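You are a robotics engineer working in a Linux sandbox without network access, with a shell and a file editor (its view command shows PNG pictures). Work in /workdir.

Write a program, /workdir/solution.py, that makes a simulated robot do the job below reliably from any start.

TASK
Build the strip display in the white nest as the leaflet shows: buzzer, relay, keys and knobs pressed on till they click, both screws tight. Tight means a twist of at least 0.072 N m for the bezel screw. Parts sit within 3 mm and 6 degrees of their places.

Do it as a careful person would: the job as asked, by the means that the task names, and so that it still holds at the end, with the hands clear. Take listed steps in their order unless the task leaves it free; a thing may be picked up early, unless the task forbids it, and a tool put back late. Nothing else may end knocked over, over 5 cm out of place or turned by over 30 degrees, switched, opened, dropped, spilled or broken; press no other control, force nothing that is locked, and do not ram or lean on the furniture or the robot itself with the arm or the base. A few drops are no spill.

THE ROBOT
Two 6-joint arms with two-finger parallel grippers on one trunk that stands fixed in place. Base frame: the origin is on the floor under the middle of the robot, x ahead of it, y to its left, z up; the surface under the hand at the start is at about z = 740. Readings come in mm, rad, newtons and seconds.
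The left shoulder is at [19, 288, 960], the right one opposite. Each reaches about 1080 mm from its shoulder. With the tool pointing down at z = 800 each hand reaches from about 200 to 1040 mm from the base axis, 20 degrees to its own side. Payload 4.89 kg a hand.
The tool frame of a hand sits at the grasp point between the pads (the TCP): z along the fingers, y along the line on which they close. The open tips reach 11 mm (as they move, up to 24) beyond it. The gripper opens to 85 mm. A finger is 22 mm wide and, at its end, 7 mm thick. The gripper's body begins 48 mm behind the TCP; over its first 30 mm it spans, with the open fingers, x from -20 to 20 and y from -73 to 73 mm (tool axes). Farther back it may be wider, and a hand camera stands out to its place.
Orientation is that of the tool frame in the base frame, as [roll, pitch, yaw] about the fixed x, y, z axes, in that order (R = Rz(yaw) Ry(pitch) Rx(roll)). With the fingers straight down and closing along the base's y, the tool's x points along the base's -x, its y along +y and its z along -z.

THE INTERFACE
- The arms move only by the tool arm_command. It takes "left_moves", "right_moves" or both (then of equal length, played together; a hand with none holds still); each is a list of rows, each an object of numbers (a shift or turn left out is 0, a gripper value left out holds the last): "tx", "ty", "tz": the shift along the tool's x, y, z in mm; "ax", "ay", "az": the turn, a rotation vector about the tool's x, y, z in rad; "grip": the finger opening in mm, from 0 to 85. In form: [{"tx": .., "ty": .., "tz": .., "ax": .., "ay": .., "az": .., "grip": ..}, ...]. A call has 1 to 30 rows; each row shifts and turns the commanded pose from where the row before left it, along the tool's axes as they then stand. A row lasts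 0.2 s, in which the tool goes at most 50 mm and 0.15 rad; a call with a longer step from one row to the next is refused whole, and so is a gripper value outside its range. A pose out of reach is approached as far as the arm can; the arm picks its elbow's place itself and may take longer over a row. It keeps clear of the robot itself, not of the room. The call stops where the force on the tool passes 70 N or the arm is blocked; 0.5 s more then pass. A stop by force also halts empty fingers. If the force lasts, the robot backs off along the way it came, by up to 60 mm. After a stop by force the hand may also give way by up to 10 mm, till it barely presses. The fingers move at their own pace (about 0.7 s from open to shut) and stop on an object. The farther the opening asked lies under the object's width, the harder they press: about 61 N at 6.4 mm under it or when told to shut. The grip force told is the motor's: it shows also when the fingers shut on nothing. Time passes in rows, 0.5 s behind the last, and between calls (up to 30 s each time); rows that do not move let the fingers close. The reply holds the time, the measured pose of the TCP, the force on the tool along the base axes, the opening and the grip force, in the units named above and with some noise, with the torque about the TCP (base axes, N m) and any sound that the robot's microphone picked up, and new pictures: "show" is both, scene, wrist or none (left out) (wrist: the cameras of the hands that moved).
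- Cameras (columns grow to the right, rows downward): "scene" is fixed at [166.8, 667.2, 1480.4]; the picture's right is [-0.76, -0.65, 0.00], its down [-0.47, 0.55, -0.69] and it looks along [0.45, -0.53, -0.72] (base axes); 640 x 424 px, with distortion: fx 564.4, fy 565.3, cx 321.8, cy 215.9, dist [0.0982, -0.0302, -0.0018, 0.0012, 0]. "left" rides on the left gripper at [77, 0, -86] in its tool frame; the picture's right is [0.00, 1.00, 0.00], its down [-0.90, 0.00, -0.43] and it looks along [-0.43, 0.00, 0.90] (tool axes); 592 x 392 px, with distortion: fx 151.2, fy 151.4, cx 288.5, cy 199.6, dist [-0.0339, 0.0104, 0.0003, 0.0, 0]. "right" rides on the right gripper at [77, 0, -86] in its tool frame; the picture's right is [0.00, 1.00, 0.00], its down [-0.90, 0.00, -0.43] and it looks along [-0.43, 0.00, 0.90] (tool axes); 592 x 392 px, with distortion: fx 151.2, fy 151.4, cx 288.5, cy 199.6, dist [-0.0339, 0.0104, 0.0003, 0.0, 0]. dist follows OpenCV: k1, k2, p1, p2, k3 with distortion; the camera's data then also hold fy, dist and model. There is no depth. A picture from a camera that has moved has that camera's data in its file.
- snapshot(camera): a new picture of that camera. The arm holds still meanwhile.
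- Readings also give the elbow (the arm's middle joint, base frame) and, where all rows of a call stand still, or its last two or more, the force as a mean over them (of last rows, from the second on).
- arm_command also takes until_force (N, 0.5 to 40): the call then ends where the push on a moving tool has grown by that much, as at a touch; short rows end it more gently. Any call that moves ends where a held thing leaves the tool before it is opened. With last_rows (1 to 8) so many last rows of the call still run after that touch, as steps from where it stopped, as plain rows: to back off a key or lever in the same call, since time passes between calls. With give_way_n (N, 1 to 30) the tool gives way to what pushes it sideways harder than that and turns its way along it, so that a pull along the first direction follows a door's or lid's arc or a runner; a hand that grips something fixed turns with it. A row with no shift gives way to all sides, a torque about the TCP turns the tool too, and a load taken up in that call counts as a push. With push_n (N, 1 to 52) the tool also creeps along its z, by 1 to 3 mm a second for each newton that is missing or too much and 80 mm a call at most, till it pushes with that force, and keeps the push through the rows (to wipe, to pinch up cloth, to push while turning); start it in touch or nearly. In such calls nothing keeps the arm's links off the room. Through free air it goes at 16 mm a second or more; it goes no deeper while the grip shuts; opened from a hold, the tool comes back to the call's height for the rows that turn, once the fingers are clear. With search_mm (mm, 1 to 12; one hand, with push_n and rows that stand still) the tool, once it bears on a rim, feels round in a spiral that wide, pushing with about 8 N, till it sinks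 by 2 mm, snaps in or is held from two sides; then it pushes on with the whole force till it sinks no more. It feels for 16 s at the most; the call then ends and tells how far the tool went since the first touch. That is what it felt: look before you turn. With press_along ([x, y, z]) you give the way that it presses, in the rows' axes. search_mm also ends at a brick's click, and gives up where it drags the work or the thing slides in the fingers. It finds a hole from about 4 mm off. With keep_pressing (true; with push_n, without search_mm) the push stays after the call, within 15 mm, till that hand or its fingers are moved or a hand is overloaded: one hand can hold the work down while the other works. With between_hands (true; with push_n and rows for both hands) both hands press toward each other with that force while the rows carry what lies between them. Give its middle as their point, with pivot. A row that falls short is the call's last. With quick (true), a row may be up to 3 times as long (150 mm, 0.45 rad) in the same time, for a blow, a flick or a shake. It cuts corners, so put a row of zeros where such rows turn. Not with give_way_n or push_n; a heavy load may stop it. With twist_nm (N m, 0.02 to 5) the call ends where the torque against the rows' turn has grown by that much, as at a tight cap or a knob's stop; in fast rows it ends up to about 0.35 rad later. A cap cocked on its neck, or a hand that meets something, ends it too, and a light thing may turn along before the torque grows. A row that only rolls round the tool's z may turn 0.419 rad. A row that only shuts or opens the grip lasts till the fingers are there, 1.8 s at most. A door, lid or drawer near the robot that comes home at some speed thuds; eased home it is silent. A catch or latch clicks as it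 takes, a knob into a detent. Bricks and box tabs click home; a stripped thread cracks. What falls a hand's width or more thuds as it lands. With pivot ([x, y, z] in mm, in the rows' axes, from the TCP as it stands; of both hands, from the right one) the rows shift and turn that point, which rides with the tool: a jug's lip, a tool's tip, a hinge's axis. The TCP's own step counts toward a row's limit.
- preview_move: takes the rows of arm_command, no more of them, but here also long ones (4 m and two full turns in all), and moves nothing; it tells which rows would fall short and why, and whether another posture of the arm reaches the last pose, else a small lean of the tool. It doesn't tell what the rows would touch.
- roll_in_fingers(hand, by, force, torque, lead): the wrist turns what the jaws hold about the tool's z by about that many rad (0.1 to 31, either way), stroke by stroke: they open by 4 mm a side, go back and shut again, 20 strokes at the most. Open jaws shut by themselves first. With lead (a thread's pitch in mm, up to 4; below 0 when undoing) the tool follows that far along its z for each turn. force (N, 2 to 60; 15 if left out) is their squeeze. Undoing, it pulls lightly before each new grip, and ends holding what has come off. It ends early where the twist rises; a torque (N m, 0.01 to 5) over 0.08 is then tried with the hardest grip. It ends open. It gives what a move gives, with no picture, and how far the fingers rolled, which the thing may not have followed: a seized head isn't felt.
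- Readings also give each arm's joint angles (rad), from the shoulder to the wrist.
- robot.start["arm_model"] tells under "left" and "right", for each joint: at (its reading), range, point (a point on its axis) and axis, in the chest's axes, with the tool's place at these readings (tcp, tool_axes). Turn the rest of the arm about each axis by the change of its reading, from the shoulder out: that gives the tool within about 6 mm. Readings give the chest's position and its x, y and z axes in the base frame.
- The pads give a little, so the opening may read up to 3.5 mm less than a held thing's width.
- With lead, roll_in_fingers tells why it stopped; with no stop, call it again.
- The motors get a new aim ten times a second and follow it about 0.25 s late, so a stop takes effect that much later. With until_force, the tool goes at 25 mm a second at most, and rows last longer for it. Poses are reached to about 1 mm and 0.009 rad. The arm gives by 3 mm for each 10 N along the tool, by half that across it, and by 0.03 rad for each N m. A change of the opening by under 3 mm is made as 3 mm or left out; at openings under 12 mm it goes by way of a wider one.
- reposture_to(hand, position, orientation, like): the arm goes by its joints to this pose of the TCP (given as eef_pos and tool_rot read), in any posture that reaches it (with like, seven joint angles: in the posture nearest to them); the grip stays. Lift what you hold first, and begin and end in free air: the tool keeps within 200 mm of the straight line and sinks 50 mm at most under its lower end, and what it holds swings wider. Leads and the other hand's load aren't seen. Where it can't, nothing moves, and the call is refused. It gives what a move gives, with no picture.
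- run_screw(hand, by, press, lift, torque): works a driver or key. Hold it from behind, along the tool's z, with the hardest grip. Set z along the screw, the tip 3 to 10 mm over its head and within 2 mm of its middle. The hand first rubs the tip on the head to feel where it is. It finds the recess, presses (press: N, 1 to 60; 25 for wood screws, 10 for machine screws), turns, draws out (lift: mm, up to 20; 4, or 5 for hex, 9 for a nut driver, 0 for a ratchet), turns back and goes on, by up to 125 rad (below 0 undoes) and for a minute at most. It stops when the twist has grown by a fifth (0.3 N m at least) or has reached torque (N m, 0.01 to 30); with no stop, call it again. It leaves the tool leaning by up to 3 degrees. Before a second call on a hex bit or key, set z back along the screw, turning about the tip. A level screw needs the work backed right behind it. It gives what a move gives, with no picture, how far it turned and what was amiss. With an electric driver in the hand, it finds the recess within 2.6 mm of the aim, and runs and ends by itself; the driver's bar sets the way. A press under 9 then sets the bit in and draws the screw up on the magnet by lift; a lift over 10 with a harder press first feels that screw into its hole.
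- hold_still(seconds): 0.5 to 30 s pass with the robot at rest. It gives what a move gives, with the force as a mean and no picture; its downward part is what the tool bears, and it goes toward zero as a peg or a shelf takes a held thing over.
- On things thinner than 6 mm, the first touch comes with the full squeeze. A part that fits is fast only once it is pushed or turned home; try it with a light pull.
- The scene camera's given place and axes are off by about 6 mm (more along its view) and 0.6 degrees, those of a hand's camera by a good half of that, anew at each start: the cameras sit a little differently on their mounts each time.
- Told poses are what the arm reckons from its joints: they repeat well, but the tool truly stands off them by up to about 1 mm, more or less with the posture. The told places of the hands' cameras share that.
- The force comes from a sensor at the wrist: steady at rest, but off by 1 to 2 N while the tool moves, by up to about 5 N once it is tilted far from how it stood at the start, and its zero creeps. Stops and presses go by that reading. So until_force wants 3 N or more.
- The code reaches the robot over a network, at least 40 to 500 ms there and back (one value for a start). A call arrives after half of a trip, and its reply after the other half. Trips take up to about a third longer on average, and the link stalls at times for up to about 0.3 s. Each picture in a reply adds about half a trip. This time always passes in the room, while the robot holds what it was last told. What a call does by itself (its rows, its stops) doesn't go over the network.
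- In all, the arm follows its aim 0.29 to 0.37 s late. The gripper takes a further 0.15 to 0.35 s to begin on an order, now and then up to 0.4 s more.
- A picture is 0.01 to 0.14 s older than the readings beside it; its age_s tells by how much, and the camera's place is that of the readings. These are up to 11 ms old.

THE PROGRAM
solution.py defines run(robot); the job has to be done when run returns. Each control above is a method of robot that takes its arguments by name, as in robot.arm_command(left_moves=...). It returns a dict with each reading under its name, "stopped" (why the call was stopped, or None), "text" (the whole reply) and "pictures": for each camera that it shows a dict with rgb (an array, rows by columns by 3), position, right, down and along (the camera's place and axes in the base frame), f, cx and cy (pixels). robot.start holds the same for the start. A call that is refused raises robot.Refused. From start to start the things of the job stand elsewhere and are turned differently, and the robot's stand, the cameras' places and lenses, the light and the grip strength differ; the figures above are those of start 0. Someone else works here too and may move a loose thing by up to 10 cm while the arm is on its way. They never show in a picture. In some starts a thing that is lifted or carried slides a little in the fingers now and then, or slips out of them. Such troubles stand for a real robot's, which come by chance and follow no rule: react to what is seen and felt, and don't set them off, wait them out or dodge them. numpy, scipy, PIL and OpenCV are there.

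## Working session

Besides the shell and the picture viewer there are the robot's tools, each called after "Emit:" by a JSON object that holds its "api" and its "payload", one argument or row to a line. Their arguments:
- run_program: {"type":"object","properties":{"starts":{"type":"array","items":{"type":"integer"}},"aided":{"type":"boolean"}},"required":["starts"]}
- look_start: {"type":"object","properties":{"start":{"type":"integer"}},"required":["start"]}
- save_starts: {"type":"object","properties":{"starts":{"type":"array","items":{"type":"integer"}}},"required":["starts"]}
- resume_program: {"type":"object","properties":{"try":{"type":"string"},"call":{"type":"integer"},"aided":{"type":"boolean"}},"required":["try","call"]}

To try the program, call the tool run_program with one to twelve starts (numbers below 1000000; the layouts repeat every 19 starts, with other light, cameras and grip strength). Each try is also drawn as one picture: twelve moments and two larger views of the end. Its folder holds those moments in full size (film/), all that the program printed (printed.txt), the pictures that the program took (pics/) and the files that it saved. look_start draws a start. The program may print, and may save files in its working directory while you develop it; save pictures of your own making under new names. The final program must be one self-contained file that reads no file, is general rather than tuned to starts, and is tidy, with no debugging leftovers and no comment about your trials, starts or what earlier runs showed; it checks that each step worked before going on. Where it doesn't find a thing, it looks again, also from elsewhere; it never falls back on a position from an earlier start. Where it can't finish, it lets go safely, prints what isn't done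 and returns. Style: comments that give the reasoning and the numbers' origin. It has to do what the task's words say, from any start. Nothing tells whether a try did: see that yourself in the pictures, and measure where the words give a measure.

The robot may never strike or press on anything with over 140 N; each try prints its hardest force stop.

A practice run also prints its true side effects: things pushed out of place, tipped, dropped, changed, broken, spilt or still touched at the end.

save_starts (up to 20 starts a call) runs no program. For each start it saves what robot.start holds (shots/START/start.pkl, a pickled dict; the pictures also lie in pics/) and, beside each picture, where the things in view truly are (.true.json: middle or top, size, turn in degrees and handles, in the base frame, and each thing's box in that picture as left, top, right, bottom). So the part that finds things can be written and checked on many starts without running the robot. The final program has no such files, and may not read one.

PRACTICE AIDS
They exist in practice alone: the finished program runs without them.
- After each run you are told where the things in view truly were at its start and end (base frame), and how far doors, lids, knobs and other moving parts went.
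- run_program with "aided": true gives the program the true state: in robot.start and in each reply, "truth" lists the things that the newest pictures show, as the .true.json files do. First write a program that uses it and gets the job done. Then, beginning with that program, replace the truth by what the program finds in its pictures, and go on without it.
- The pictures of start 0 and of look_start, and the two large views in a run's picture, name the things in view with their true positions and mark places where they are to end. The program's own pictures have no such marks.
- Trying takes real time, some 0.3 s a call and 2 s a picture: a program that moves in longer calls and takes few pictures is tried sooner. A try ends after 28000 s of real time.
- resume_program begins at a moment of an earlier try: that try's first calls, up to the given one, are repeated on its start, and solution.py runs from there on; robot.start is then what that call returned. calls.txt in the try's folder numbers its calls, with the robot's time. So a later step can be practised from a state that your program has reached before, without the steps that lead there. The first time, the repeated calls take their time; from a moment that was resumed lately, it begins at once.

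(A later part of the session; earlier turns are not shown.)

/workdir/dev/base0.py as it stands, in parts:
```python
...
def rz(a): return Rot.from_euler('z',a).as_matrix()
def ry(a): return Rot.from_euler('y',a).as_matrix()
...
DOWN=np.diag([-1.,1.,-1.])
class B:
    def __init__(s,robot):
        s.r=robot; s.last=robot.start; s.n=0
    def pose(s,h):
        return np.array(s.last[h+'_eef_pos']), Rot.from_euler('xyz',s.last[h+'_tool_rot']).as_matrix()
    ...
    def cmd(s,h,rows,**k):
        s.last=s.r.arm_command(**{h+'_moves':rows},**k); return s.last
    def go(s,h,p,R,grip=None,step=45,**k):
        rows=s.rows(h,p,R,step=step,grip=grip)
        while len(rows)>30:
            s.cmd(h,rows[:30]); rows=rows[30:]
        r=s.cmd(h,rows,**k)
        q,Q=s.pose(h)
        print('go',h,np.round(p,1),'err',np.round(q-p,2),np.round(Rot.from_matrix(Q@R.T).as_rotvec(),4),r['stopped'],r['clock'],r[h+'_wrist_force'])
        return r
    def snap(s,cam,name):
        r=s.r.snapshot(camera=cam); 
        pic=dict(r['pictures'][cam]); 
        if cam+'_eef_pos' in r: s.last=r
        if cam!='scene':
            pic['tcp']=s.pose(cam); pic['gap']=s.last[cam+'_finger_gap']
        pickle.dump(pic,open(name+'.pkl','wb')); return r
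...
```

View /workdir/tmp/a.png

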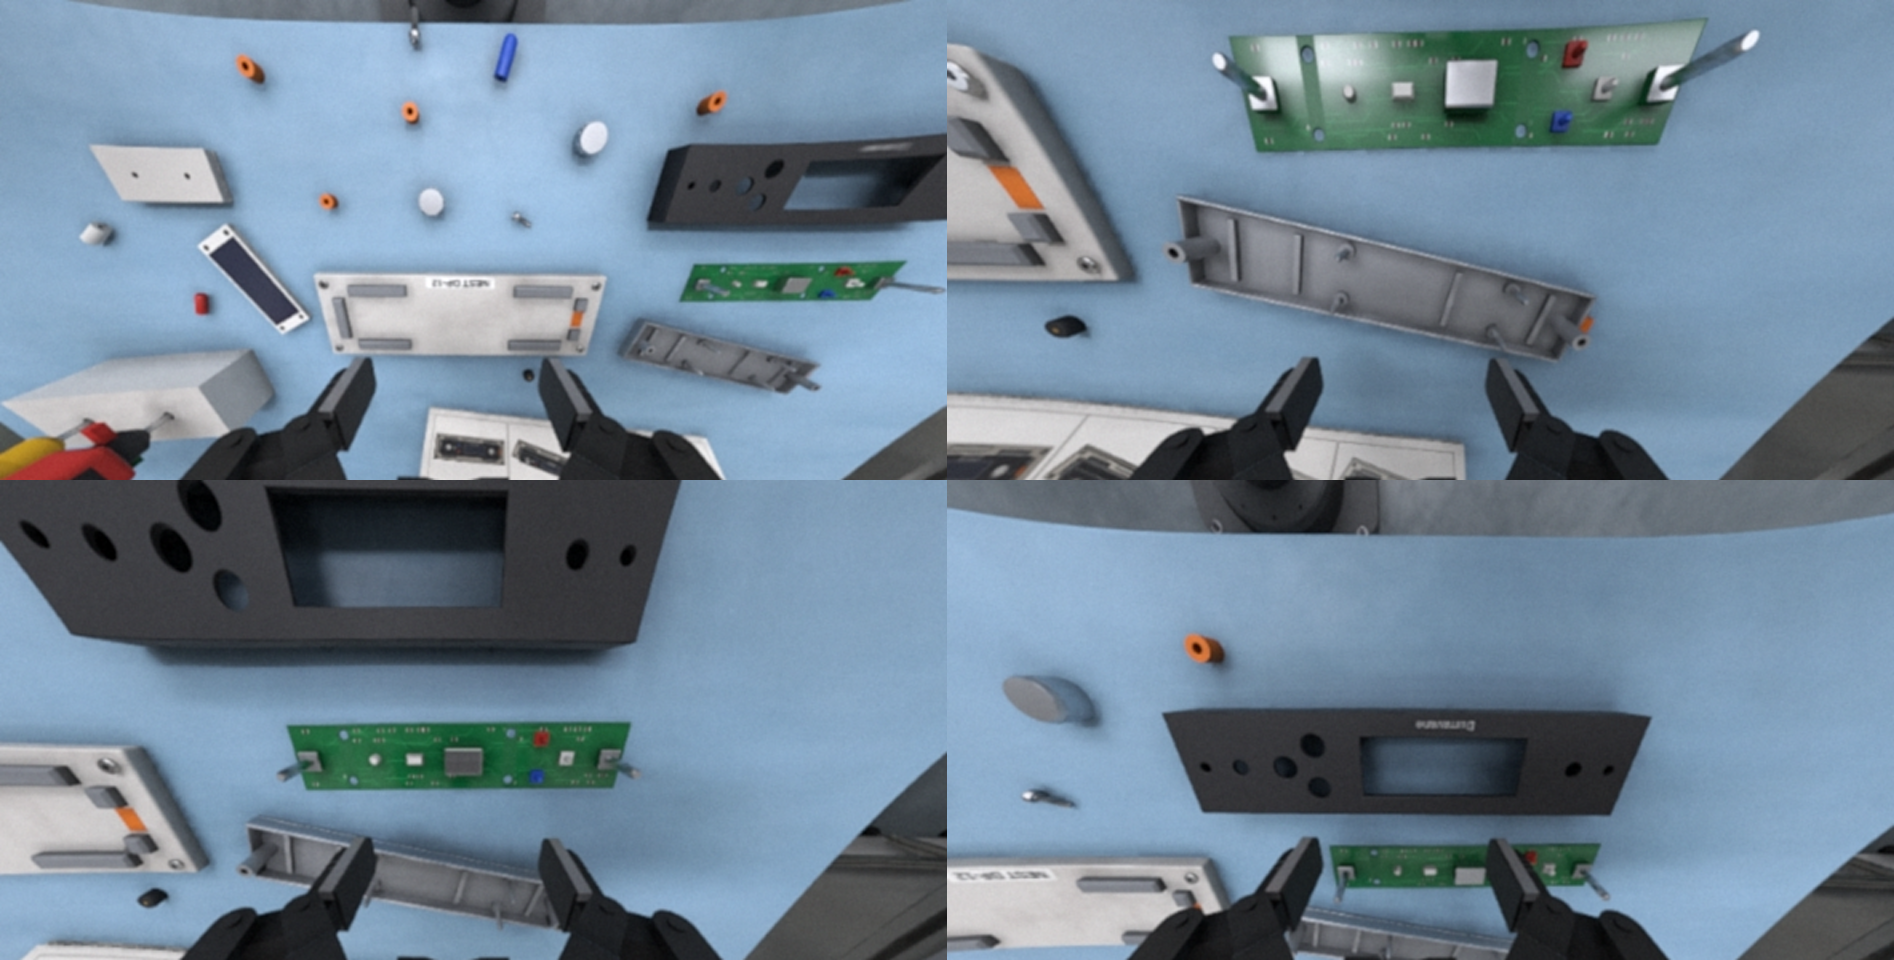

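```bash
cd /workdir; cat > dev/geo.py <<'E'
import numpy as np, cv2, pickle
def load(f): return pickle.load(open(f,'rb'))
def KR(p):
    K=np.array([[p['f'],0,p['cx']],[0,p['fy'],p['cy']],[0,0,1.]]); R=np.array([p['right'],p['down'],p['along']],float)
    u,s,vt=np.linalg.svd(R); return K,u@vt,np.array(p['position'],float),np.array(p['dist'],float)
def proj(p,P):
    K,R,c,d=KR(p); P=np.asarray(P,float); q=(P-c)@R.T
    x=q[...,0]/q[...,2]; y=q[...,1]/q[...,2]; r2=x*x+y*y; k=1+d[0]*r2+d[1]*r2*r2+d[4]*r2**3
    xd=x*k+2*d[2]*x*y+d[3]*(r2+2*x*x); yd=y*k+d[2]*(r2+2*y*y)+2*d[3]*x*y
    return np.stack([K[0,0]*xd+K[0,2],K[1,1]*yd+K[1,2]],-1)
def ray(p,uv):
    K,R,c,d=KR(p); n=cv2.undistortPointsIter(np.array(uv,float).reshape(-1,1,2),K,d,None,None,(3,50,1e-9)).reshape(-1,2)
    v=np.c_[n,np.ones(len(n))]@R; return v/np.linalg.norm(v,axis=1)[:,None]
def onz(p,uv,z):
    v=ray(p,uv); c=np.array(p['position']); return c+v*((z-c[2])/v[:,2])[:,None]
def tri(obs):
    A=0;b=0
    for p,uv in obs:
        v=ray(p,uv)[0]; M=np.eye(3)-np.outer(v,v); A=A+M; b=b+M@np.array(p['position'])
    return np.linalg.solve(A,b)
def plane(p,o,ex,ey,w,h,s):
    "view of a plane: centre o, picture right ex, down ey, w x h mm, s px/mm"
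    a=(np.arange(int(w*s))+.5)/s-w/2; b=(np.arange(int(h*s))+.5)/s-h/2
    P=np.array(o,float)+a[None,:,None]*np.array(ex,float)+b[:,None,None]*np.array(ey,float)
    uv=proj(p,P).astype(np.float32)
    return cv2.remap(np.ascontiguousarray(p['rgb'][...,::-1]),uv[...,0],uv[...,1],cv2.INTER_CUBIC)
E
python3 -c "
import sys; sys.path.insert(0,'dev')
from geo import *
s=load('shots/0/start.pkl')['pictures']; sc=s['scene']
B=onz(sc,[(132,239),(315,140)],740);print(B)
e=(B[1]-B[0]); print(np.linalg.norm(e)); e/=np.linalg.norm(e)
v=ray(sc,[(39,69)])[0]; c=sc['position']; t=((B[0]-c)@e)/(v@e); T=c+t*v; print(T,np.linalg.norm(T-B[0]))
"
```

```text
[[842.75549213 379.7739734  740.        ]
 [780.33044896 -33.85075534 740.        ]]
418.3088598661555
[996.69553258 356.54104509 998.13106671] 301.4447753904324
```

```bash
cd /workdir; cat dev/base0.py > solution.py; cat >> solution.py <<'E'
def run(robot):
    b=B(robot)
    o=np.array([842.8,379.8,740]); ex=np.array([780.3,-33.9,740])-o; ex/=np.linalg.norm(ex)
    up=np.array([996.7,356.5,998.1])-o; up-=ex*(ex@up); up/=np.linalg.norm(up)
    n=np.cross(ex,up)
    print(n)
    yaw=np.arctan2(-n[1],-n[0])
    b.go('left',[650,200,1000],DOWN,grip=0)
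    for j,v in enumerate((225,140,55)):
        R=rz(yaw)@ry(-0.75)@DOWN
        for i,u in enumerate((60,160,260,360)):
            t=o+ex*u+up*v
            tcp=t+n*32+up*45
            b.go('left',tcp,R); b.snap('left',f'leaf{j}{i}')
    b.go('left',[650,200,1000],DOWN)
E
```

```text
(no output)
```

Emit:
{"api": "run_program", "payload": {
  "starts": [0]
}}

```text
start 0: the program ran to its end; ended at 30 s after 26 calls; force stops 0; side effects: none; picture: runs/003_start0/film.png
truly, at the start (base frame, mm): rear housing middle [690.0, 324.0, 755.0], turned -103.0 degrees; circuit board middle [594.0, 350.0, 757.0], turned 91.0 degrees; orange spacer middle [455.0, -40.0, 745.0], turned -80.0 degrees; orange spacer middle [429.0, -160.0, 745.0], turned 143.0 degrees; orange spacer middle [520.0, -121.0, 745.0], turned 100.0 degrees; orange spacer middle [447.0, 200.0, 745.0], turned 54.0 degrees; screen module middle [599.0, -215.0, 744.0], turned -151.0 degrees; front bezel middle [505.0, 305.0, 752.0], turned -90.0 degrees; round buzzer middle [718.0, 88.0, 745.0], turned -45.0 degrees; yellow relay middle [767.0, -131.0, 745.0], turned -20.0 degrees; red key cap middle [622.0, -288.0, 745.0], turned 157.0 degrees; blue key cap middle [422.0, 34.0, 745.0], turned 164.0 degrees; white key cap middle [550.0, -356.0, 745.0], turned -55.0 degrees; bezel screw middle [536.0, 59.0, 743.0], turned 120.0 degrees; bezel screw middle [403.0, -34.0, 743.0], turned -131.0 degrees; silver knob middle [472.0, 107.0, 747.0], turned -19.0 degrees
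truly, at the end (base frame, mm): rear housing middle [690.0, 324.0, 755.0], turned -103.0 degrees; circuit board middle [594.0, 350.0, 757.0], turned 91.0 degrees; orange spacer middle [455.0, -40.0, 745.0], turned -80.0 degrees; orange spacer middle [429.0, -160.0, 745.0], turned 143.0 degrees; orange spacer middle [520.0, -121.0, 745.0], turned 100.0 degrees; orange spacer middle [447.0, 200.0, 745.0], turned 54.0 degrees; screen module middle [599.0, -215.0, 744.0], turned -151.0 degrees; front bezel middle [505.0, 305.0, 752.0], turned -90.0 degrees; round buzzer middle [718.0, 88.0, 745.0], turned -45.0 degrees; yellow relay middle [767.0, -131.0, 745.0], turned -20.0 degrees; red key cap middle [622.0, -288.0, 745.0], turned 157.0 degrees; blue key cap middle [422.0, 34.0, 745.0], turned 164.0 degrees; white key cap middle [550.0, -356.0, 745.0], turned -55.0 degrees; bezel screw middle [536.0, 59.0, 743.0], turned 120.0 degrees; bezel screw middle [403.0, -34.0, 743.0], turned -131.0 degrees; silver knob middle [472.0, 107.0, 747.0], turned -19.0 degrees
[-0.84672066  0.12791888  0.51643091]
go left [ 650  200 1000] err [ 0.7 -0.2 -0.2] [-0.0016  0.005   0.0004] None 1.5 [-0.1, 0.0, 0.0]
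go left [944.6 303.7 987.7] err [-1.41 -0.94  2.77] [ 0.0046 -0.0017 -0.0042] None 3.8 [-1.9, 0.4, 1.6]
go left [929.7 204.9 987.7] err [ 1.12  0.34 -0.83] [ 0.002  -0.0043  0.0038] None 5.8 [-0.4, 1.0, 0.3]
go left [914.7 106.  987.7] err [-0.24 -0.48  0.87] [-0.0036  0.0036 -0.0045] None 7.9 [-1.1, 1.4, 0.2]
go left [899.8   7.1 987.7] err [ 0.2  -0.3   0.17] [ 0.002  -0.0043  0.0058] None 9.9 [-0.5, 1.0, -0.1]
go left [901.2 310.3 914.9] err [ 0.79 -0.19 -1.55] [-0.0094 -0.0006 -0.0002] None 12.6 [-0.7, 0.6, 0.0]
go left [886.3 211.4 914.9] err [-0.17 -0.32 -0.45] [ 0.0061 -0.0019  0.0002] None 14.6 [-0.7, 1.0, -0.1]
go left [871.3 112.5 914.9] err [-0.43  0.16  0.75] [-0.0001  0.0071 -0.0017] None 16.6 [-0.8, 0.9, -0.2]
go left [856.4  13.7 914.9] err [ 0.6   0.54 -0.35] [ 0.0024 -0.0014 -0.0032] None 18.6 [-0.5, 0.7, 0.1]
go left [857.8 316.9 842.2] err [-1.41 -0.55 -0.66] [-0.0046 -0.0033 -0.0045] None 21.4 [-0.8, 0.8, 0.3]
go left [842.9 218.  842.2] err [0.53 0.13 0.14] [0.0045 0.0024 0.0052] None 23.4 [-0.4, 1.0, 0.1]
go left [827.9 119.1 842.2] err [ 0.47 -0.1  -0.16] [-0.0029 -0.0016  0.0029] None 25.4 [-0.4, 1.1, -0.1]
go left [813.   20.2 842.2] err [ 0.41 -0.02  0.54] [-0.003  -0.0026  0.0049] None 27.4 [-1.0, 0.9, -0.1]
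go left [ 650  200 1000] err [1.  0.4 0.2] [-0.0016 -0.004  -0.0076] None 30.2 [0.3, 0.0, -0.3]
```

```bash
cd /workdir; cat > tmp/v.py <<'E'
import sys; sys.path.insert(0,'dev')
from geo import *
o=np.array([842.8,379.8,740]); ex=np.array([780.3,-33.9,740])-o; ex/=np.linalg.norm(ex)
up=np.array([996.7,356.5,998.1])-o; up-=ex*(ex@up); up/=np.linalg.norm(up)
rows=[]
for j,v in enumerate((225,140,55)):
    rows.append(np.hstack([plane(load(f'runs/003_start0/leaf{j}{i}.pkl'),o+ex*u+up*v,ex,-up,104,90,4.6) for i,u in enumerate((60,160,260,360))]))
cv2.imwrite('tmp/a.png',np.vstack(rows))
E
python3 tmp/v.py
```

```text
(no output)
```

View /workdir/tmp/a.png

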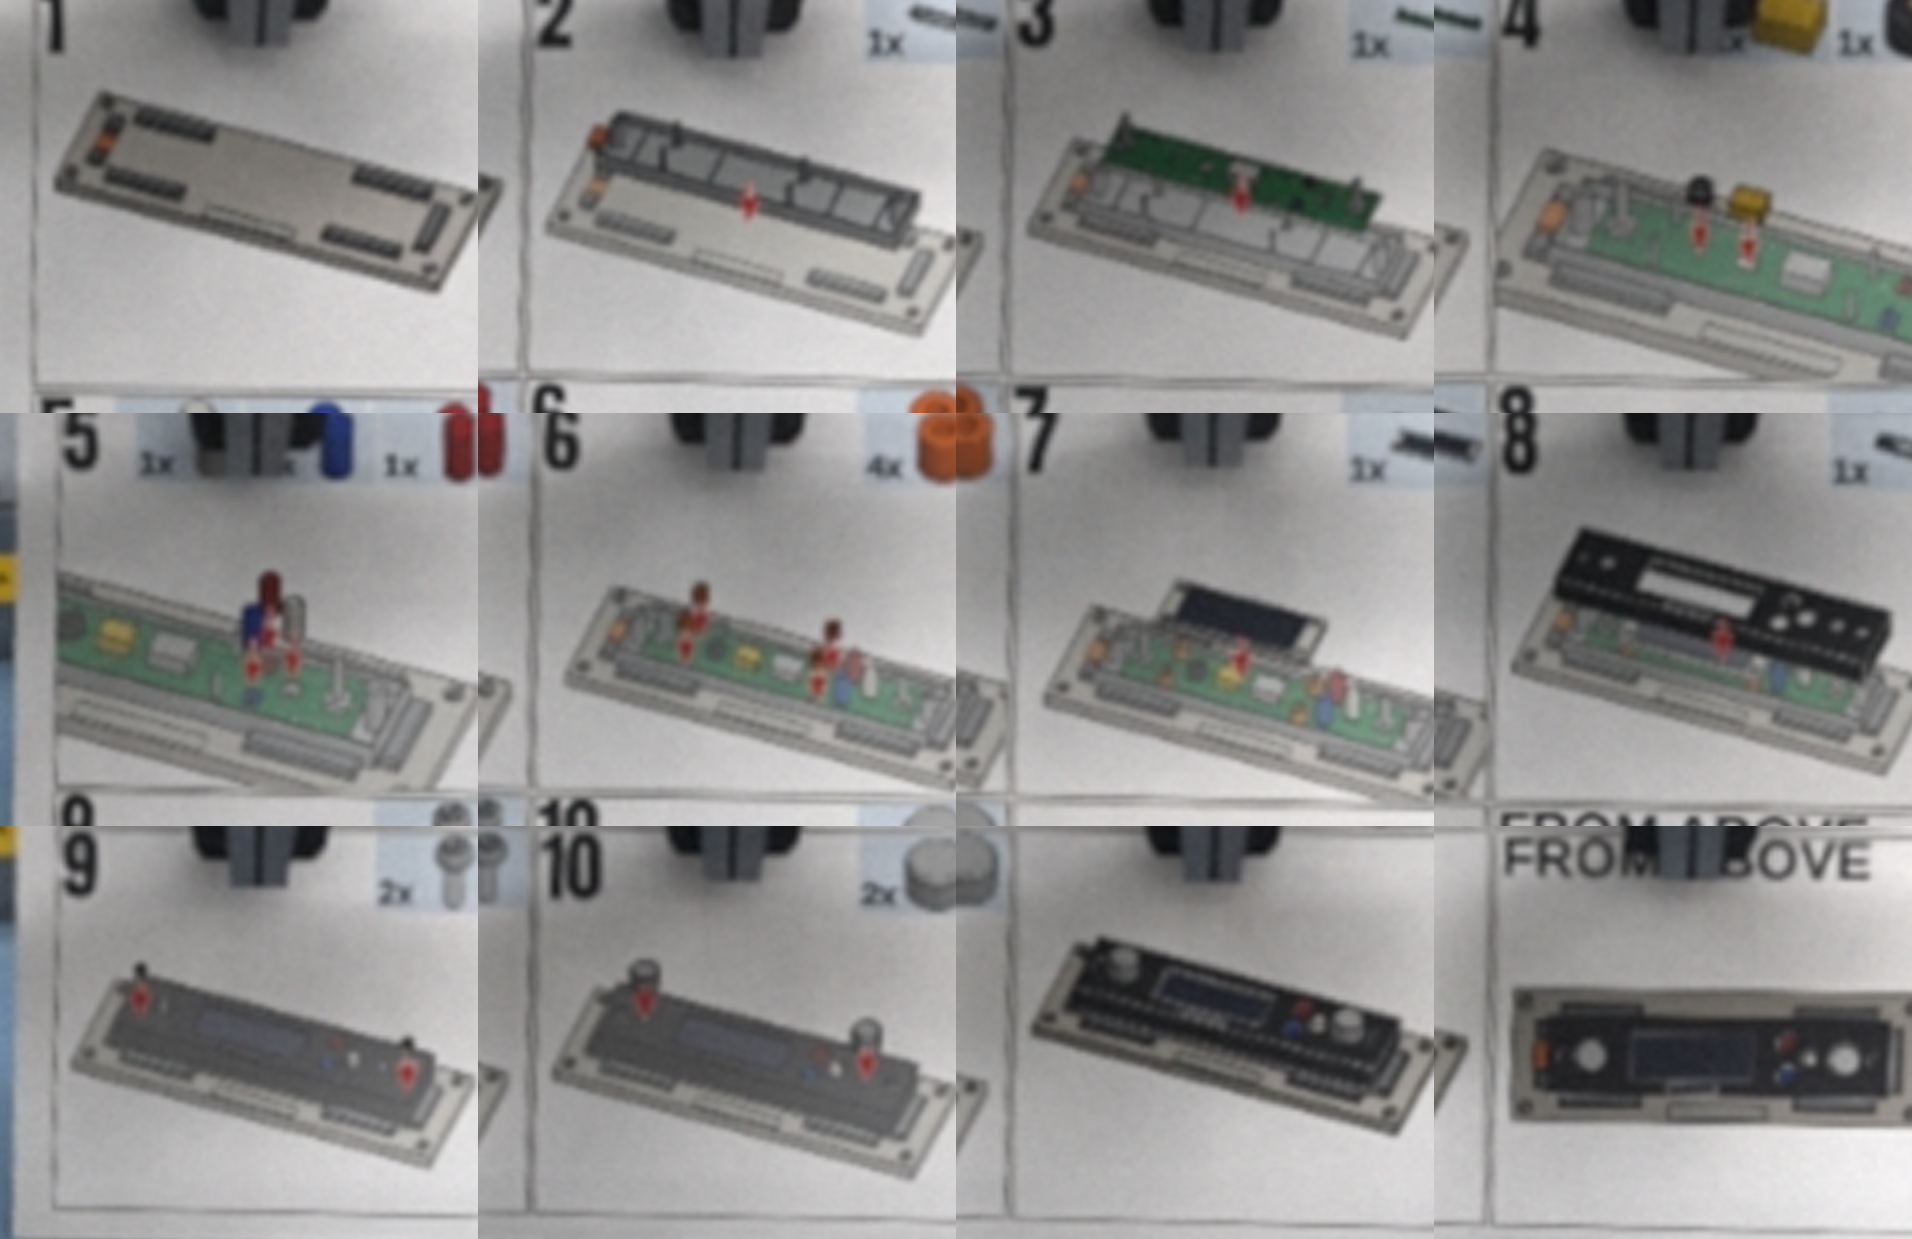

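```bash
cd /workdir
cat dev/base0.py > solution.py; cat >> solution.py <<'E'
def run(robot):
    b=B(robot)
    def view(h,name,t,yaw,z,back=25):
        R=rz(yaw)@DOWN
        p=np.array([t[0],t[1],z])-R@np.array([77-back,0,0])
        q,_=b.pose(h)
        if q[2]<815 and np.linalg.norm(p[:2]-q[:2])>1: b.go(h,[q[0],q[1],815],b.pose(h)[1]); b.go(h,[p[0],p[1],815],R)
        elif q[2]>850: b.go(h,[p[0],p[1],830],R)
        b.go(h,p,R); b.cmd(h,[{}]); b.snap(h,name)
    b.go('right',[560,-450,1050],DOWN)
    b.go('left',[600,0,900],DOWN,grip=85)
    for i,(yaw,dy) in enumerate(((0,0),(0,90),(0,-80),(-1.57,0),(-1.57,-40),(1.57,0),(1.57,90),(3.0,0))):
        view('left',f'nest{i}',[645,-20+dy],yaw,800)
    b.go('left',[600,200,900],rz(1.5)@DOWN)
    b.go('left',[600,300,900],DOWN)
    for nm,c,a in (('housing',[690,324],-103),('board',[594,350],-89),('bezel',[505,305],-90)):
        d=np.array([np.cos(np.radians(a)),np.sin(np.radians(a))])
        for i,(yaw,u) in enumerate(((0,-80),(0,0),(0,80),(-1.57,80),(-1.57,-50),(1.57,-80),(1.57,50))):
            view('left',f'{nm}{i}',c+d*u,yaw+np.radians(a+90),795)
    b.go('left',[500,300,900],DOWN)
E
```

```text
(no output)
```

Emit:
{"api": "run_program", "payload": {
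  "starts": [0],
  "aided": true
}}

```text
start 0: the program ran to its end; ended at 196 s after 148 calls; force stops 0; side effects: none; picture: runs/004_start0/film.png
truly, at the start (base frame, mm): rear housing middle [690.0, 324.0, 755.0], turned -103.0 degrees; circuit board middle [594.0, 350.0, 757.0], turned 91.0 degrees; orange spacer middle [455.0, -40.0, 745.0], turned -80.0 degrees; orange spacer middle [429.0, -160.0, 745.0], turned 143.0 degrees; orange spacer middle [520.0, -121.0, 745.0], turned 100.0 degrees; orange spacer middle [447.0, 200.0, 745.0], turned 54.0 degrees; screen module middle [599.0, -215.0, 744.0], turned -151.0 degrees; front bezel middle [505.0, 305.0, 752.0], turned -90.0 degrees; round buzzer middle [718.0, 88.0, 745.0], turned -45.0 degrees; yellow relay middle [767.0, -131.0, 745.0], turned -20.0 degrees; red key cap middle [622.0, -288.0, 745.0], turned 157.0 degrees; blue key cap middle [422.0, 34.0, 745.0], turned 164.0 degrees; white key cap middle [550.0, -356.0, 745.0], turned -55.0 degrees; bezel screw middle [536.0, 59.0, 743.0], turned 120.0 degrees; bezel screw middle [403.0, -34.0, 743.0], turned -131.0 degrees; silver knob middle [472.0, 107.0, 747.0], turned -19.0 degrees
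truly, at the end (base frame, mm): rear housing middle [690.0, 324.0, 755.0], turned -103.0 degrees; circuit board middle [594.0, 350.0, 757.0], turned 91.0 degrees; orange spacer middle [455.0, -40.0, 745.0], turned -80.0 degrees; orange spacer middle [429.0, -160.0, 745.0], turned 143.0 degrees; orange spacer middle [520.0, -121.0, 745.0], turned 100.0 degrees; orange spacer middle [447.0, 200.0, 745.0], turned 54.0 degrees; screen module middle [599.0, -215.0, 744.0], turned -151.0 degrees; front bezel middle [505.0, 305.0, 752.0], turned -90.0 degrees; round buzzer middle [718.0, 88.0, 745.0], turned -45.0 degrees; yellow relay middle [767.0, -131.0, 745.0], turned -20.0 degrees; red key cap middle [622.0, -288.0, 745.0], turned 157.0 degrees; blue key cap middle [422.0, 34.0, 745.0], turned 164.0 degrees; white key cap middle [550.0, -356.0, 745.0], turned -55.0 degrees; bezel screw middle [536.0, 59.0, 743.0], turned 120.0 degrees; bezel screw middle [403.0, -34.0, 743.0], turned -131.0 degrees; silver knob middle [472.0, 107.0, 747.0], turned -19.0 degrees
] [ 0.0113 -0.0053  1.8531] None 138.3 [0.2, 0.0, -0.1]
go left [593.  402.1 815. ] err [ 0.   0.  -0.1] [0. 0. 0.] None 141.0 [0.0, -0.2, -0.2]
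go left [594. 352. 815.] err [-0.31 48.3  -0.3 ] [ 0.0093 -0.014   1.8441] None 142.4 [0.2, 0.0, 0.2]
go left [594. 352. 795.] err [ 0.39 47.6  19.7 ] [ 0.0116 -0.0128  1.8471] None 143.6 [0.2, 0.2, 0.1]
go left [594.4 399.7 815. ] err [ 0.   0.  -0.2] [0. 0. 0.] None 146.3 [0.1, 0.1, -0.3]
go left [557. 385. 815.] err [-0.9 -0.2  0.3] [-0.0016 -0.003  -0.0026] None 151.5 [0.4, 0.1, 0.1]
go left [557. 385. 795.] err [-0.2 -0.2  0.2] [-0.0004  0.     -0.0036] None 152.7 [0.9, 0.0, 0.4]
go left [556.8 384.9 815. ] err [-0.2  0.2 -0.2] [0. 0. 0.] None 155.6 [0.3, -0.1, -0.4]
go left [557. 305. 815.] err [ 0.5 -0.1 -0.1] [ 0.0086  0.005  -0.0036] None 156.9 [0.3, 0.1, 0.1]
go left [557. 305. 795.] err [-0.5  0.  -0.2] [-0.0016 -0.      0.0046] None 158.1 [0.5, 0.2, 0.1]
go left [556.5 305.1 815. ] err [ 0.3  0.1 -0.3] [-0.0052  0.004   0.001 ] None 160.9 [0.4, -0.3, -0.3]
go left [557. 225. 815.] err [ 0.1 -0.2  0.5] [ 0.0016 -0.002  -0.0016] None 162.2 [0.7, 0.4, 0.0]
go left [557. 225. 795.] err [ 0.  -0.2 -0.4] [-0.0016 -0.002  -0.0016] None 163.4 [0.1, 0.0, -0.2]
go left [557.1 224.6 815. ] err [-0.1  0.1 -0.2] [0. 0. 0.] None 166.1 [0.3, 0.4, -0.2]
go left [505. 173. 815.] err [ 0.26  0.3  -0.1 ] [-0.002  -0.0016  0.0024] None 169.4 [0.6, 0.6, 0.0]
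go left [505. 173. 795.] err [0.36 0.3  0.4 ] [0.005  0.0056 0.0044] None 170.6 [0.5, -0.2, 0.3]
go left [505.3 173.3 815. ] err [-0.2 -0.1  0.4] [ 0.    -0.002 -0.   ] None 173.4 [0.4, 0.0, -0.2]
go left [505. 303. 815.] err [ 0.56 -0.   -0.9 ] [-0.003   0.0004 -0.0046] None 175.2 [0.3, -0.5, -0.1]
go left [505. 303. 795.] err [ 0.46 -0.1   0.  ] [-0.002   0.0016  0.0024] None 176.4 [0.3, 0.3, 0.5]
go left [505.3 302.9 815. ] err [-0.1  0.1  0.3] [0. 0. 0.] None 179.1 [0.0, 0.1, -0.4]
go left [505. 437. 815.] err [ 0.76  0.3  -0.1 ] [ 0.      0.0004 -0.0014] None 184.6 [0.4, -0.3, 0.1]
go left [505. 437. 795.] err [-0.34  0.2   0.3 ] [ 0.      0.0006 -0.0024] None 185.9 [0.7, -0.4, 0.1]
go left [504.7 437.1 815. ] err [-0.2  0.3 -0.3] [0. 0. 0.] None 188.6 [0.4, -0.1, -0.8]
go left [505. 307. 815.] err [-0.04 -0.9   0.2 ] [ 0.003   0.0006 -0.0024] None 190.1 [0.6, 0.3, -0.1]
go left [505. 307. 795.] err [0.06 0.6  0.2 ] [-0.001   0.0006 -0.0024] None 191.3 [0.5, 0.1, 0.0]
go left [500 300 900] err [ 0.2 -1.  -0.5] [ 0.0016 -0.003   0.0016] None 196.2 [0.1, 0.1, -0.5]
```

```bash
cd /workdir; cat > tmp/v.py <<'E'
import sys; sys.path.insert(0,'dev')
from geo import *
rows=[]
for i in (0,1,3,5):
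    p=load(f'runs/004_start0/nest{i}.pkl')
    rows.append(plane(p,[645,-20,750],[0,-1,0],[-1,0,0],340,130,2.8))
cv2.imwrite('tmp/a.png',np.vstack([np.hstack(rows[:2]),np.hstack(rows[2:])]))
E
python3 tmp/v.py
```

```text
(no output)
```

View /workdir/tmp/a.png

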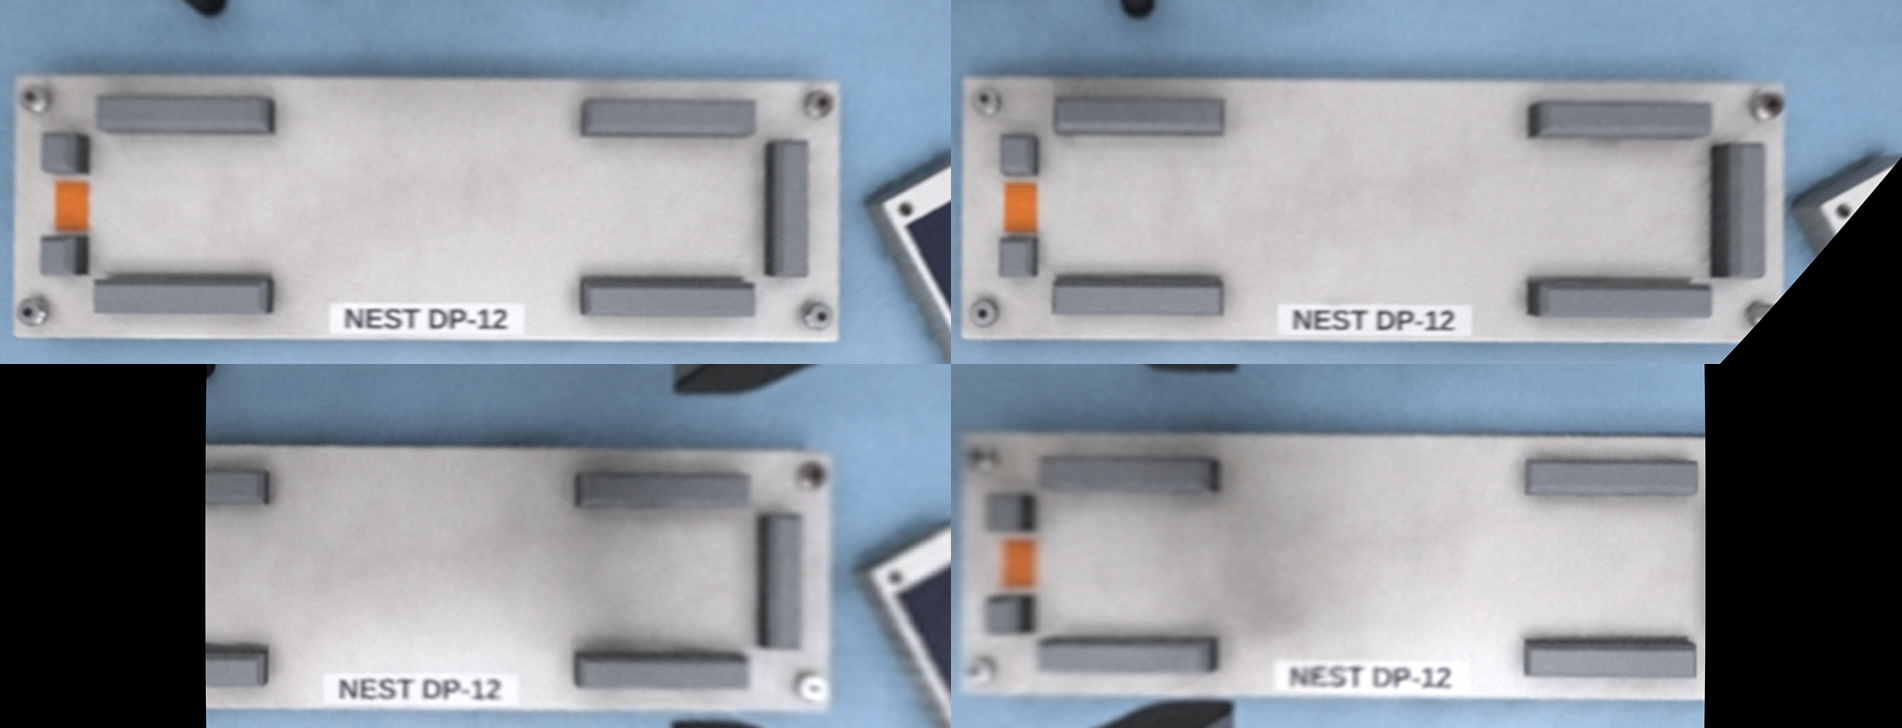

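```bash
cd /workdir; sed -i "s/^        print('go'/        if s.v: print('go'/; s/s.r=robot; s.last=robot.start; s.n=0/s.r=robot; s.last=robot.start; s.n=0; s.v=0/" dev/base0.py; cat dev/base0.py > solution.py; cat >> solution.py <<'E'
def run(robot):
    b=B(robot)
    def view(h,name,t,yaw,z,back=25):
        R=rz(yaw)@DOWN
        p=np.array([t[0],t[1],z])-R@np.array([77-back,0,0])
        q,Q=b.pose(h)
        if q[2]<800: b.go(h,[q[0],q[1],800],Q)
        b.go(h,[p[0],p[1],max(z,800)],R)
        b.go(h,p,R); b.cmd(h,[{}]); b.snap(h,name)
    def show(tag,p):
        q,Q=b.pose('left'); print(tag,np.round(q-p,2),np.round(Rot.from_matrix(Q@DOWN.T).as_rotvec()*1000,1),b.last['clock'])
    b.go('right',[560,-450,1050],DOWN)
    p=np.array([520,0,820.])
    b.go('left',p,DOWN,grip=85); show('first',p)
    for i in range(3): b.cmd('left',[{}]); show('zero',p)
    for i in range(3): b.go('left',p,DOWN); show('corr',p)
    for i in range(5): b.cmd('left',[{'ty':0.3}]); show('ty.3',p)
    for i in range(4): b.cmd('left',[{'ty':-0.3}]); show('ty-.3',p)
    for i in range(3): b.cmd('left',[{'tz':5}]); show('tz5',p)
    for i in range(2): b.cmd('left',[{'tz':-1}]*8); show('tz-1x8',p)
    for nm,c in (('knob',[472,107]),('screwA',[536,59]),('blue',[422,34]),('spacer',[455,-40]),('buzzer',[718,88])):
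        for i,yaw in enumerate((0,1.3,0.001,-1.3,-2.6)):
            if i!=2: view('left',f'{nm}{i}',c,yaw,762 if nm!='buzzer' else 775,back=45)
            else: b.go('left',b.pose('left')[0]+[0,0,40],DOWN)
        b.go('left',b.pose('left')[0]+[0,0,40],rz(-1.3)@DOWN)
    b.go('left',[500,350,950],DOWN)
    b.go('right',[500,-300,1050],DOWN);b.go('right',[500,-300,850],DOWN)
    for nm,c in (('white',[550,-356]),('red',[622,-288]),('screen',[599,-215]),('holder',[487,-280])):
        for i,yaw in enumerate((0,-1.3,0.001,1.3)):
            if i!=2: view('right',f'{nm}{i}',c,yaw,768,back=45)
            else: b.go('right',b.pose('right')[0]+[0,0,40],DOWN)
    b.go('right',[550,-200,850],DOWN); b.go('right',[700,-100,850],DOWN)
    view('right','relay0',[767,-131],0,775,back=60)
    b.go('right',[650,-150,850],DOWN)
    b.go('right',[600,-350,850],DOWN)
    for i,(p,R) in enumerate((([660,-350,860],ry(-0.9)@DOWN),([660,-350,930],ry(-0.9)@DOWN),([700,-350,1020],ry(-0.4)@DOWN),([810,-350,1020],DOWN))):
        b.go('right',p,R); b.snap('right',f'driver{i}')
E
```

```text
(no output)
```

Emit:
{"api": "run_program", "payload": {
  "starts": [0],
  "aided": true
}}

```text
start 0: the program ran to its end; ended at 300 s after 200 calls; force stops 0; side effects: none; picture: runs/005_start0/film.png
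truly, at the start (base frame, mm): rear housing middle [690.0, 324.0, 755.0], turned -103.0 degrees; circuit board middle [594.0, 350.0, 757.0], turned 91.0 degrees; orange spacer middle [455.0, -40.0, 745.0], turned -80.0 degrees; orange spacer middle [429.0, -160.0, 745.0], turned 143.0 degrees; orange spacer middle [520.0, -121.0, 745.0], turned 100.0 degrees; orange spacer middle [447.0, 200.0, 745.0], turned 54.0 degrees; screen module middle [599.0, -215.0, 744.0], turned -151.0 degrees; front bezel middle [505.0, 305.0, 752.0], turned -90.0 degrees; round buzzer middle [718.0, 88.0, 745.0], turned -45.0 degrees; yellow relay middle [767.0, -131.0, 745.0], turned -20.0 degrees; red key cap middle [622.0, -288.0, 745.0], turned 157.0 degrees; blue key cap middle [422.0, 34.0, 745.0], turned 164.0 degrees; white key cap middle [550.0, -356.0, 745.0], turned -55.0 degrees; bezel screw middle [536.0, 59.0, 743.0], turned 120.0 degrees; bezel screw middle [403.0, -34.0, 743.0], turned -131.0 degrees; silver knob middle [472.0, 107.0, 747.0], turned -19.0 degrees
truly, at the end (base frame, mm): rear housing middle [690.0, 324.0, 755.0], turned -103.0 degrees; circuit board middle [594.0, 350.0, 757.0], turned 91.0 degrees; orange spacer middle [447.0, 200.0, 745.0], turned 54.0 degrees; screen module middle [599.0, -215.0, 744.0], turned -151.0 degrees; front bezel middle [505.0, 305.0, 752.0], turned -90.0 degrees; round buzzer middle [718.0, 88.0, 745.0], turned -45.0 degrees; yellow relay middle [767.0, -131.0, 745.0], turned -20.0 degrees; red key cap middle [622.0, -288.0, 745.0], turned 157.0 degrees; white key cap middle [550.0, -356.0, 745.0], turned -55.0 degrees; bezel screw middle [536.0, 59.0, 743.0], turned 120.0 degrees; silver knob middle [472.0, 107.0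, 747.0], turned -19.0 degrees; electric cross screwdriver middle [741.0, -308.0, 899.0], turned -8.0 degrees; cross screwdriver middle [738.0, -389.0, 841.0], turned -88.0 degrees; way bar (green end pushed in: it drives in; red: o middle [739.0, -312.0, 848.0], slid to 5.0 (shut -5.0, open 5.0); electric cross screwdriver shaft middle [738.0, -306.0, 795.0], turned to -2272.9 degrees (shut 0.0, open 360.0); tool block middle [739.0, -349.0, 775.0], turned -89.0 degrees
truly, parts that move: way bar (green end pushed in: it drives in; red: o slides from -5 (shut) to 5 (open) mm: 5 at the start, 5 to 5 on the way, 5 at the end; electric cross screwdriver shaft turns from 0 (shut) to 360 (open) degrees: -2272.9 at the start, -2272.9 to -2272.9 on the way, -2272.9 at the end
first [-0.3  0.1 -0.4] [3.6 2.  1.6] 4.0
zero [-0.3  0.2 -0.4] [1.6 0.  1.6] 5.2
zero [-0.3  0.2 -0.4] [1.6 0.  1.6] 6.5
zero [-0.3  0.2 -0.4] [1.6 0.  1.6] 7.7
corr [ 0.5 -0.1  0.6] [1.6 0.  1.6] 8.9
corr [ 0.2 -0.1 -0.8] [ 1.6 -0.  -7.6] 10.1
corr [-0.6  0.8  0.3] [1.6 0.  1.6] 11.2
ty.3 [-0.5  0.7  0.2] [1.6 0.  1.6] 12.4
ty.3 [-0.5  0.7  0.3] [1.6 0.  1.6] 13.6
ty.3 [-0.5  0.7  0.3] [1.6 0.  1.6] 14.7
ty.3 [-0.3  1.8  0.2] [-0.6 -0.   1.6] 15.9
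ty.3 [-0.4  1.5  0.1] [1.6 0.  1.6] 17.0
ty-.3 [-0.4  1.5  0.1] [1.6 0.  1.6] 18.2
ty-.3 [-0.4  1.5  0.1] [1.6 0.  1.6] 19.4
ty-.3 [-0.4  1.5  0.1] [1.6 0.  1.6] 20.6
ty-.3 [-0.5  0.4  0. ] [1.6 0.  1.6] 21.7
tz5 [-0.4  0.7 -4.5] [1.6 0.  1.6] 22.9
tz5 [-0.5  0.6 -9.5] [1.6 0.  1.6] 24.0
tz5 [ -0.4   0.7 -14.6] [1.6 0.  1.6] 25.2
tz-1x8 [-0.4  0.8 -6.7] [1.6 0.  1.6] 27.7
tz-1x8 [-0.4  0.7  1.4] [1.6 0.  1.6] 30.3
```

```bash
cd /workdir
cat > tmp/v.py <<'E'
import sys; sys.path.insert(0,'dev')
from geo import *
def crop(f,P,r=24,s=5):
    p=load(f'runs/005_start0/{f}.pkl'); u,v=proj(p,P).round().astype(int)
    im=cv2.copyMakeBorder(p['rgb'][...,::-1].copy(),99,99,99,99,0)[v+99-r:v+99+r,u+99-r:u+99+r]
    return cv2.resize(im,None,fx=s,fy=s,interpolation=cv2.INTER_CUBIC)
L=[]
for nm,c in (('knob',[472,107,747]),('screwA',[536,59,743]),('blue',[422,34,745]),('spacer',[455,-40,745]),('buzzer',[718,88,745])):
    L+=[crop(f'{nm}{i}',c) for i in (0,1,3,4)]
for nm,c in (('white',[550,-356,745]),('red',[622,-288,745])):
    L+=[crop(f'{nm}{i}',c) for i in (0,1,3)]
L+=[crop('relay0',[767,-131,745]),crop('holder0',[480,-265,750])]
cv2.imwrite('tmp/a.png',np.vstack([np.hstack(L[i:i+7]) for i in range(0,28,7)]))
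E
python3 tmp/v.py
```

```text
(no output)
```

View /workdir/tmp/a.png

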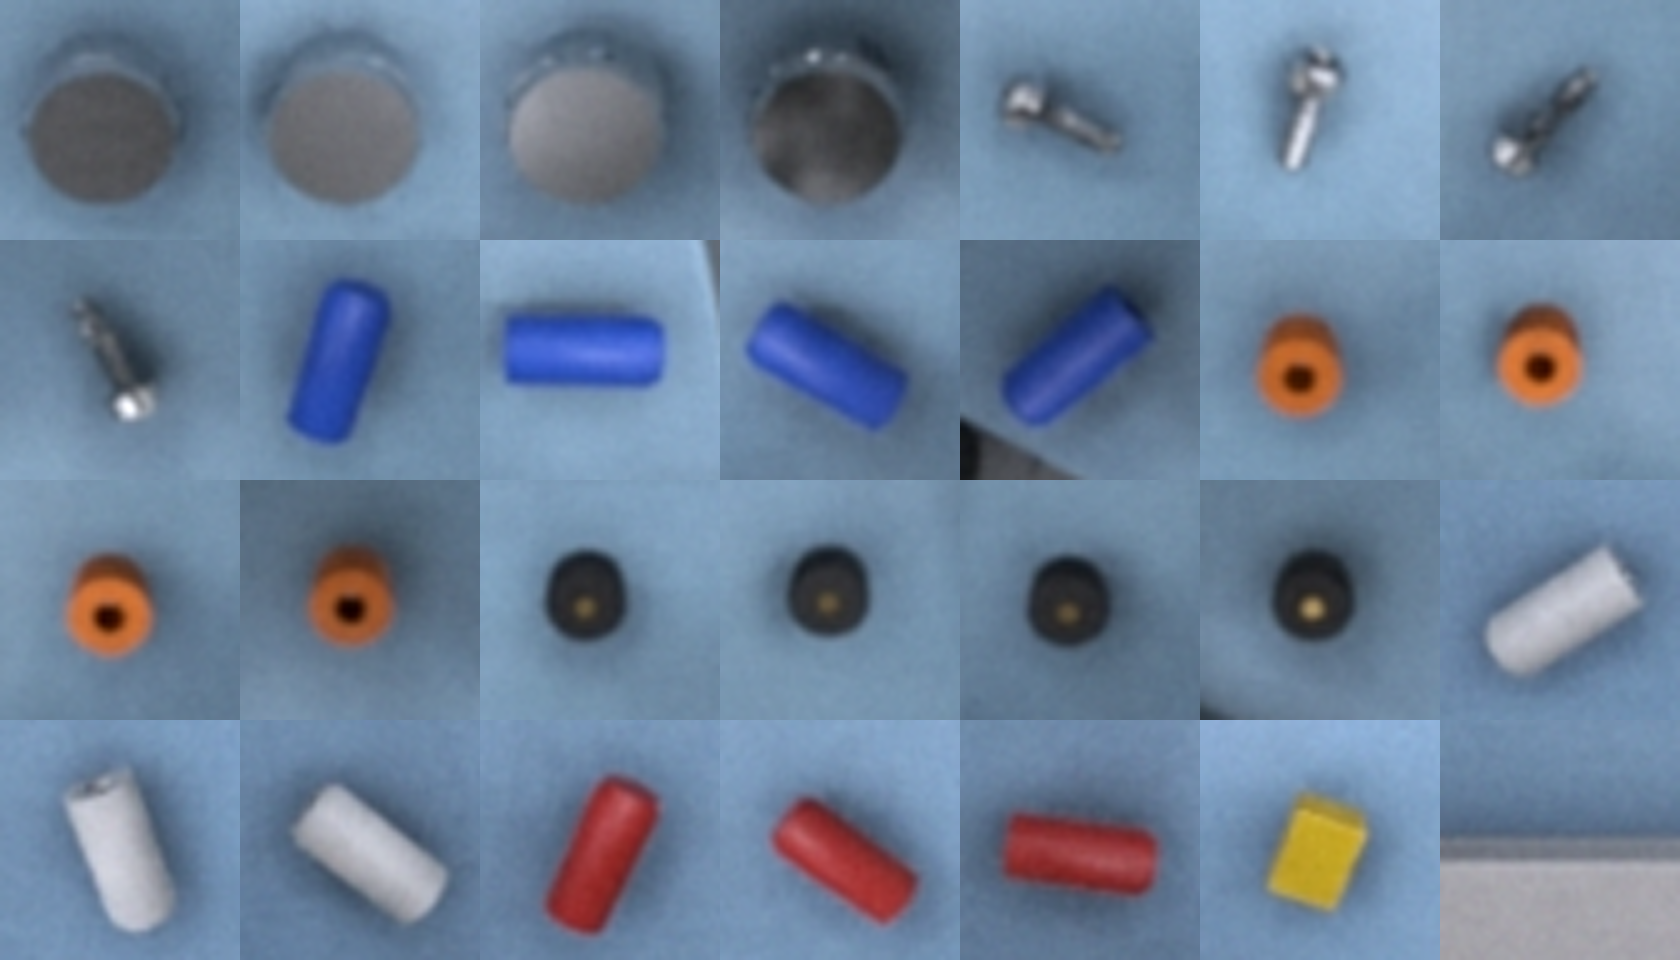

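```bash
cd /workdir; cat > tmp/v.py <<'E'
import sys; sys.path.insert(0,'dev')
from geo import *
L=[cv2.resize(load(f'runs/005_start0/driver{i}.pkl')['rgb'][:330,130:450,::-1],None,fx=1.5,fy=1.5,interpolation=cv2.INTER_CUBIC) for i in range(4)]
cv2.imwrite('tmp/a.png',np.hstack(L))
L=[]
for f in ('housing0','housing2','board0','board2'):
    L.append(cv2.resize(load(f'runs/004_start0/{f}.pkl')['rgb'][105:205,110:470,::-1],None,fx=5,fy=4,interpolation=cv2.INTER_CUBIC) if 0 else cv2.resize(load(f'runs/004_start0/{f}.pkl')['rgb'][100:200,100:480,::-1],None,fx=4,fy=4,interpolation=cv2.INTER_CUBIC))
cv2.imwrite('tmp/b.png',np.vstack(L))
E
python3 tmp/v.py
```

```text
(no output)
```

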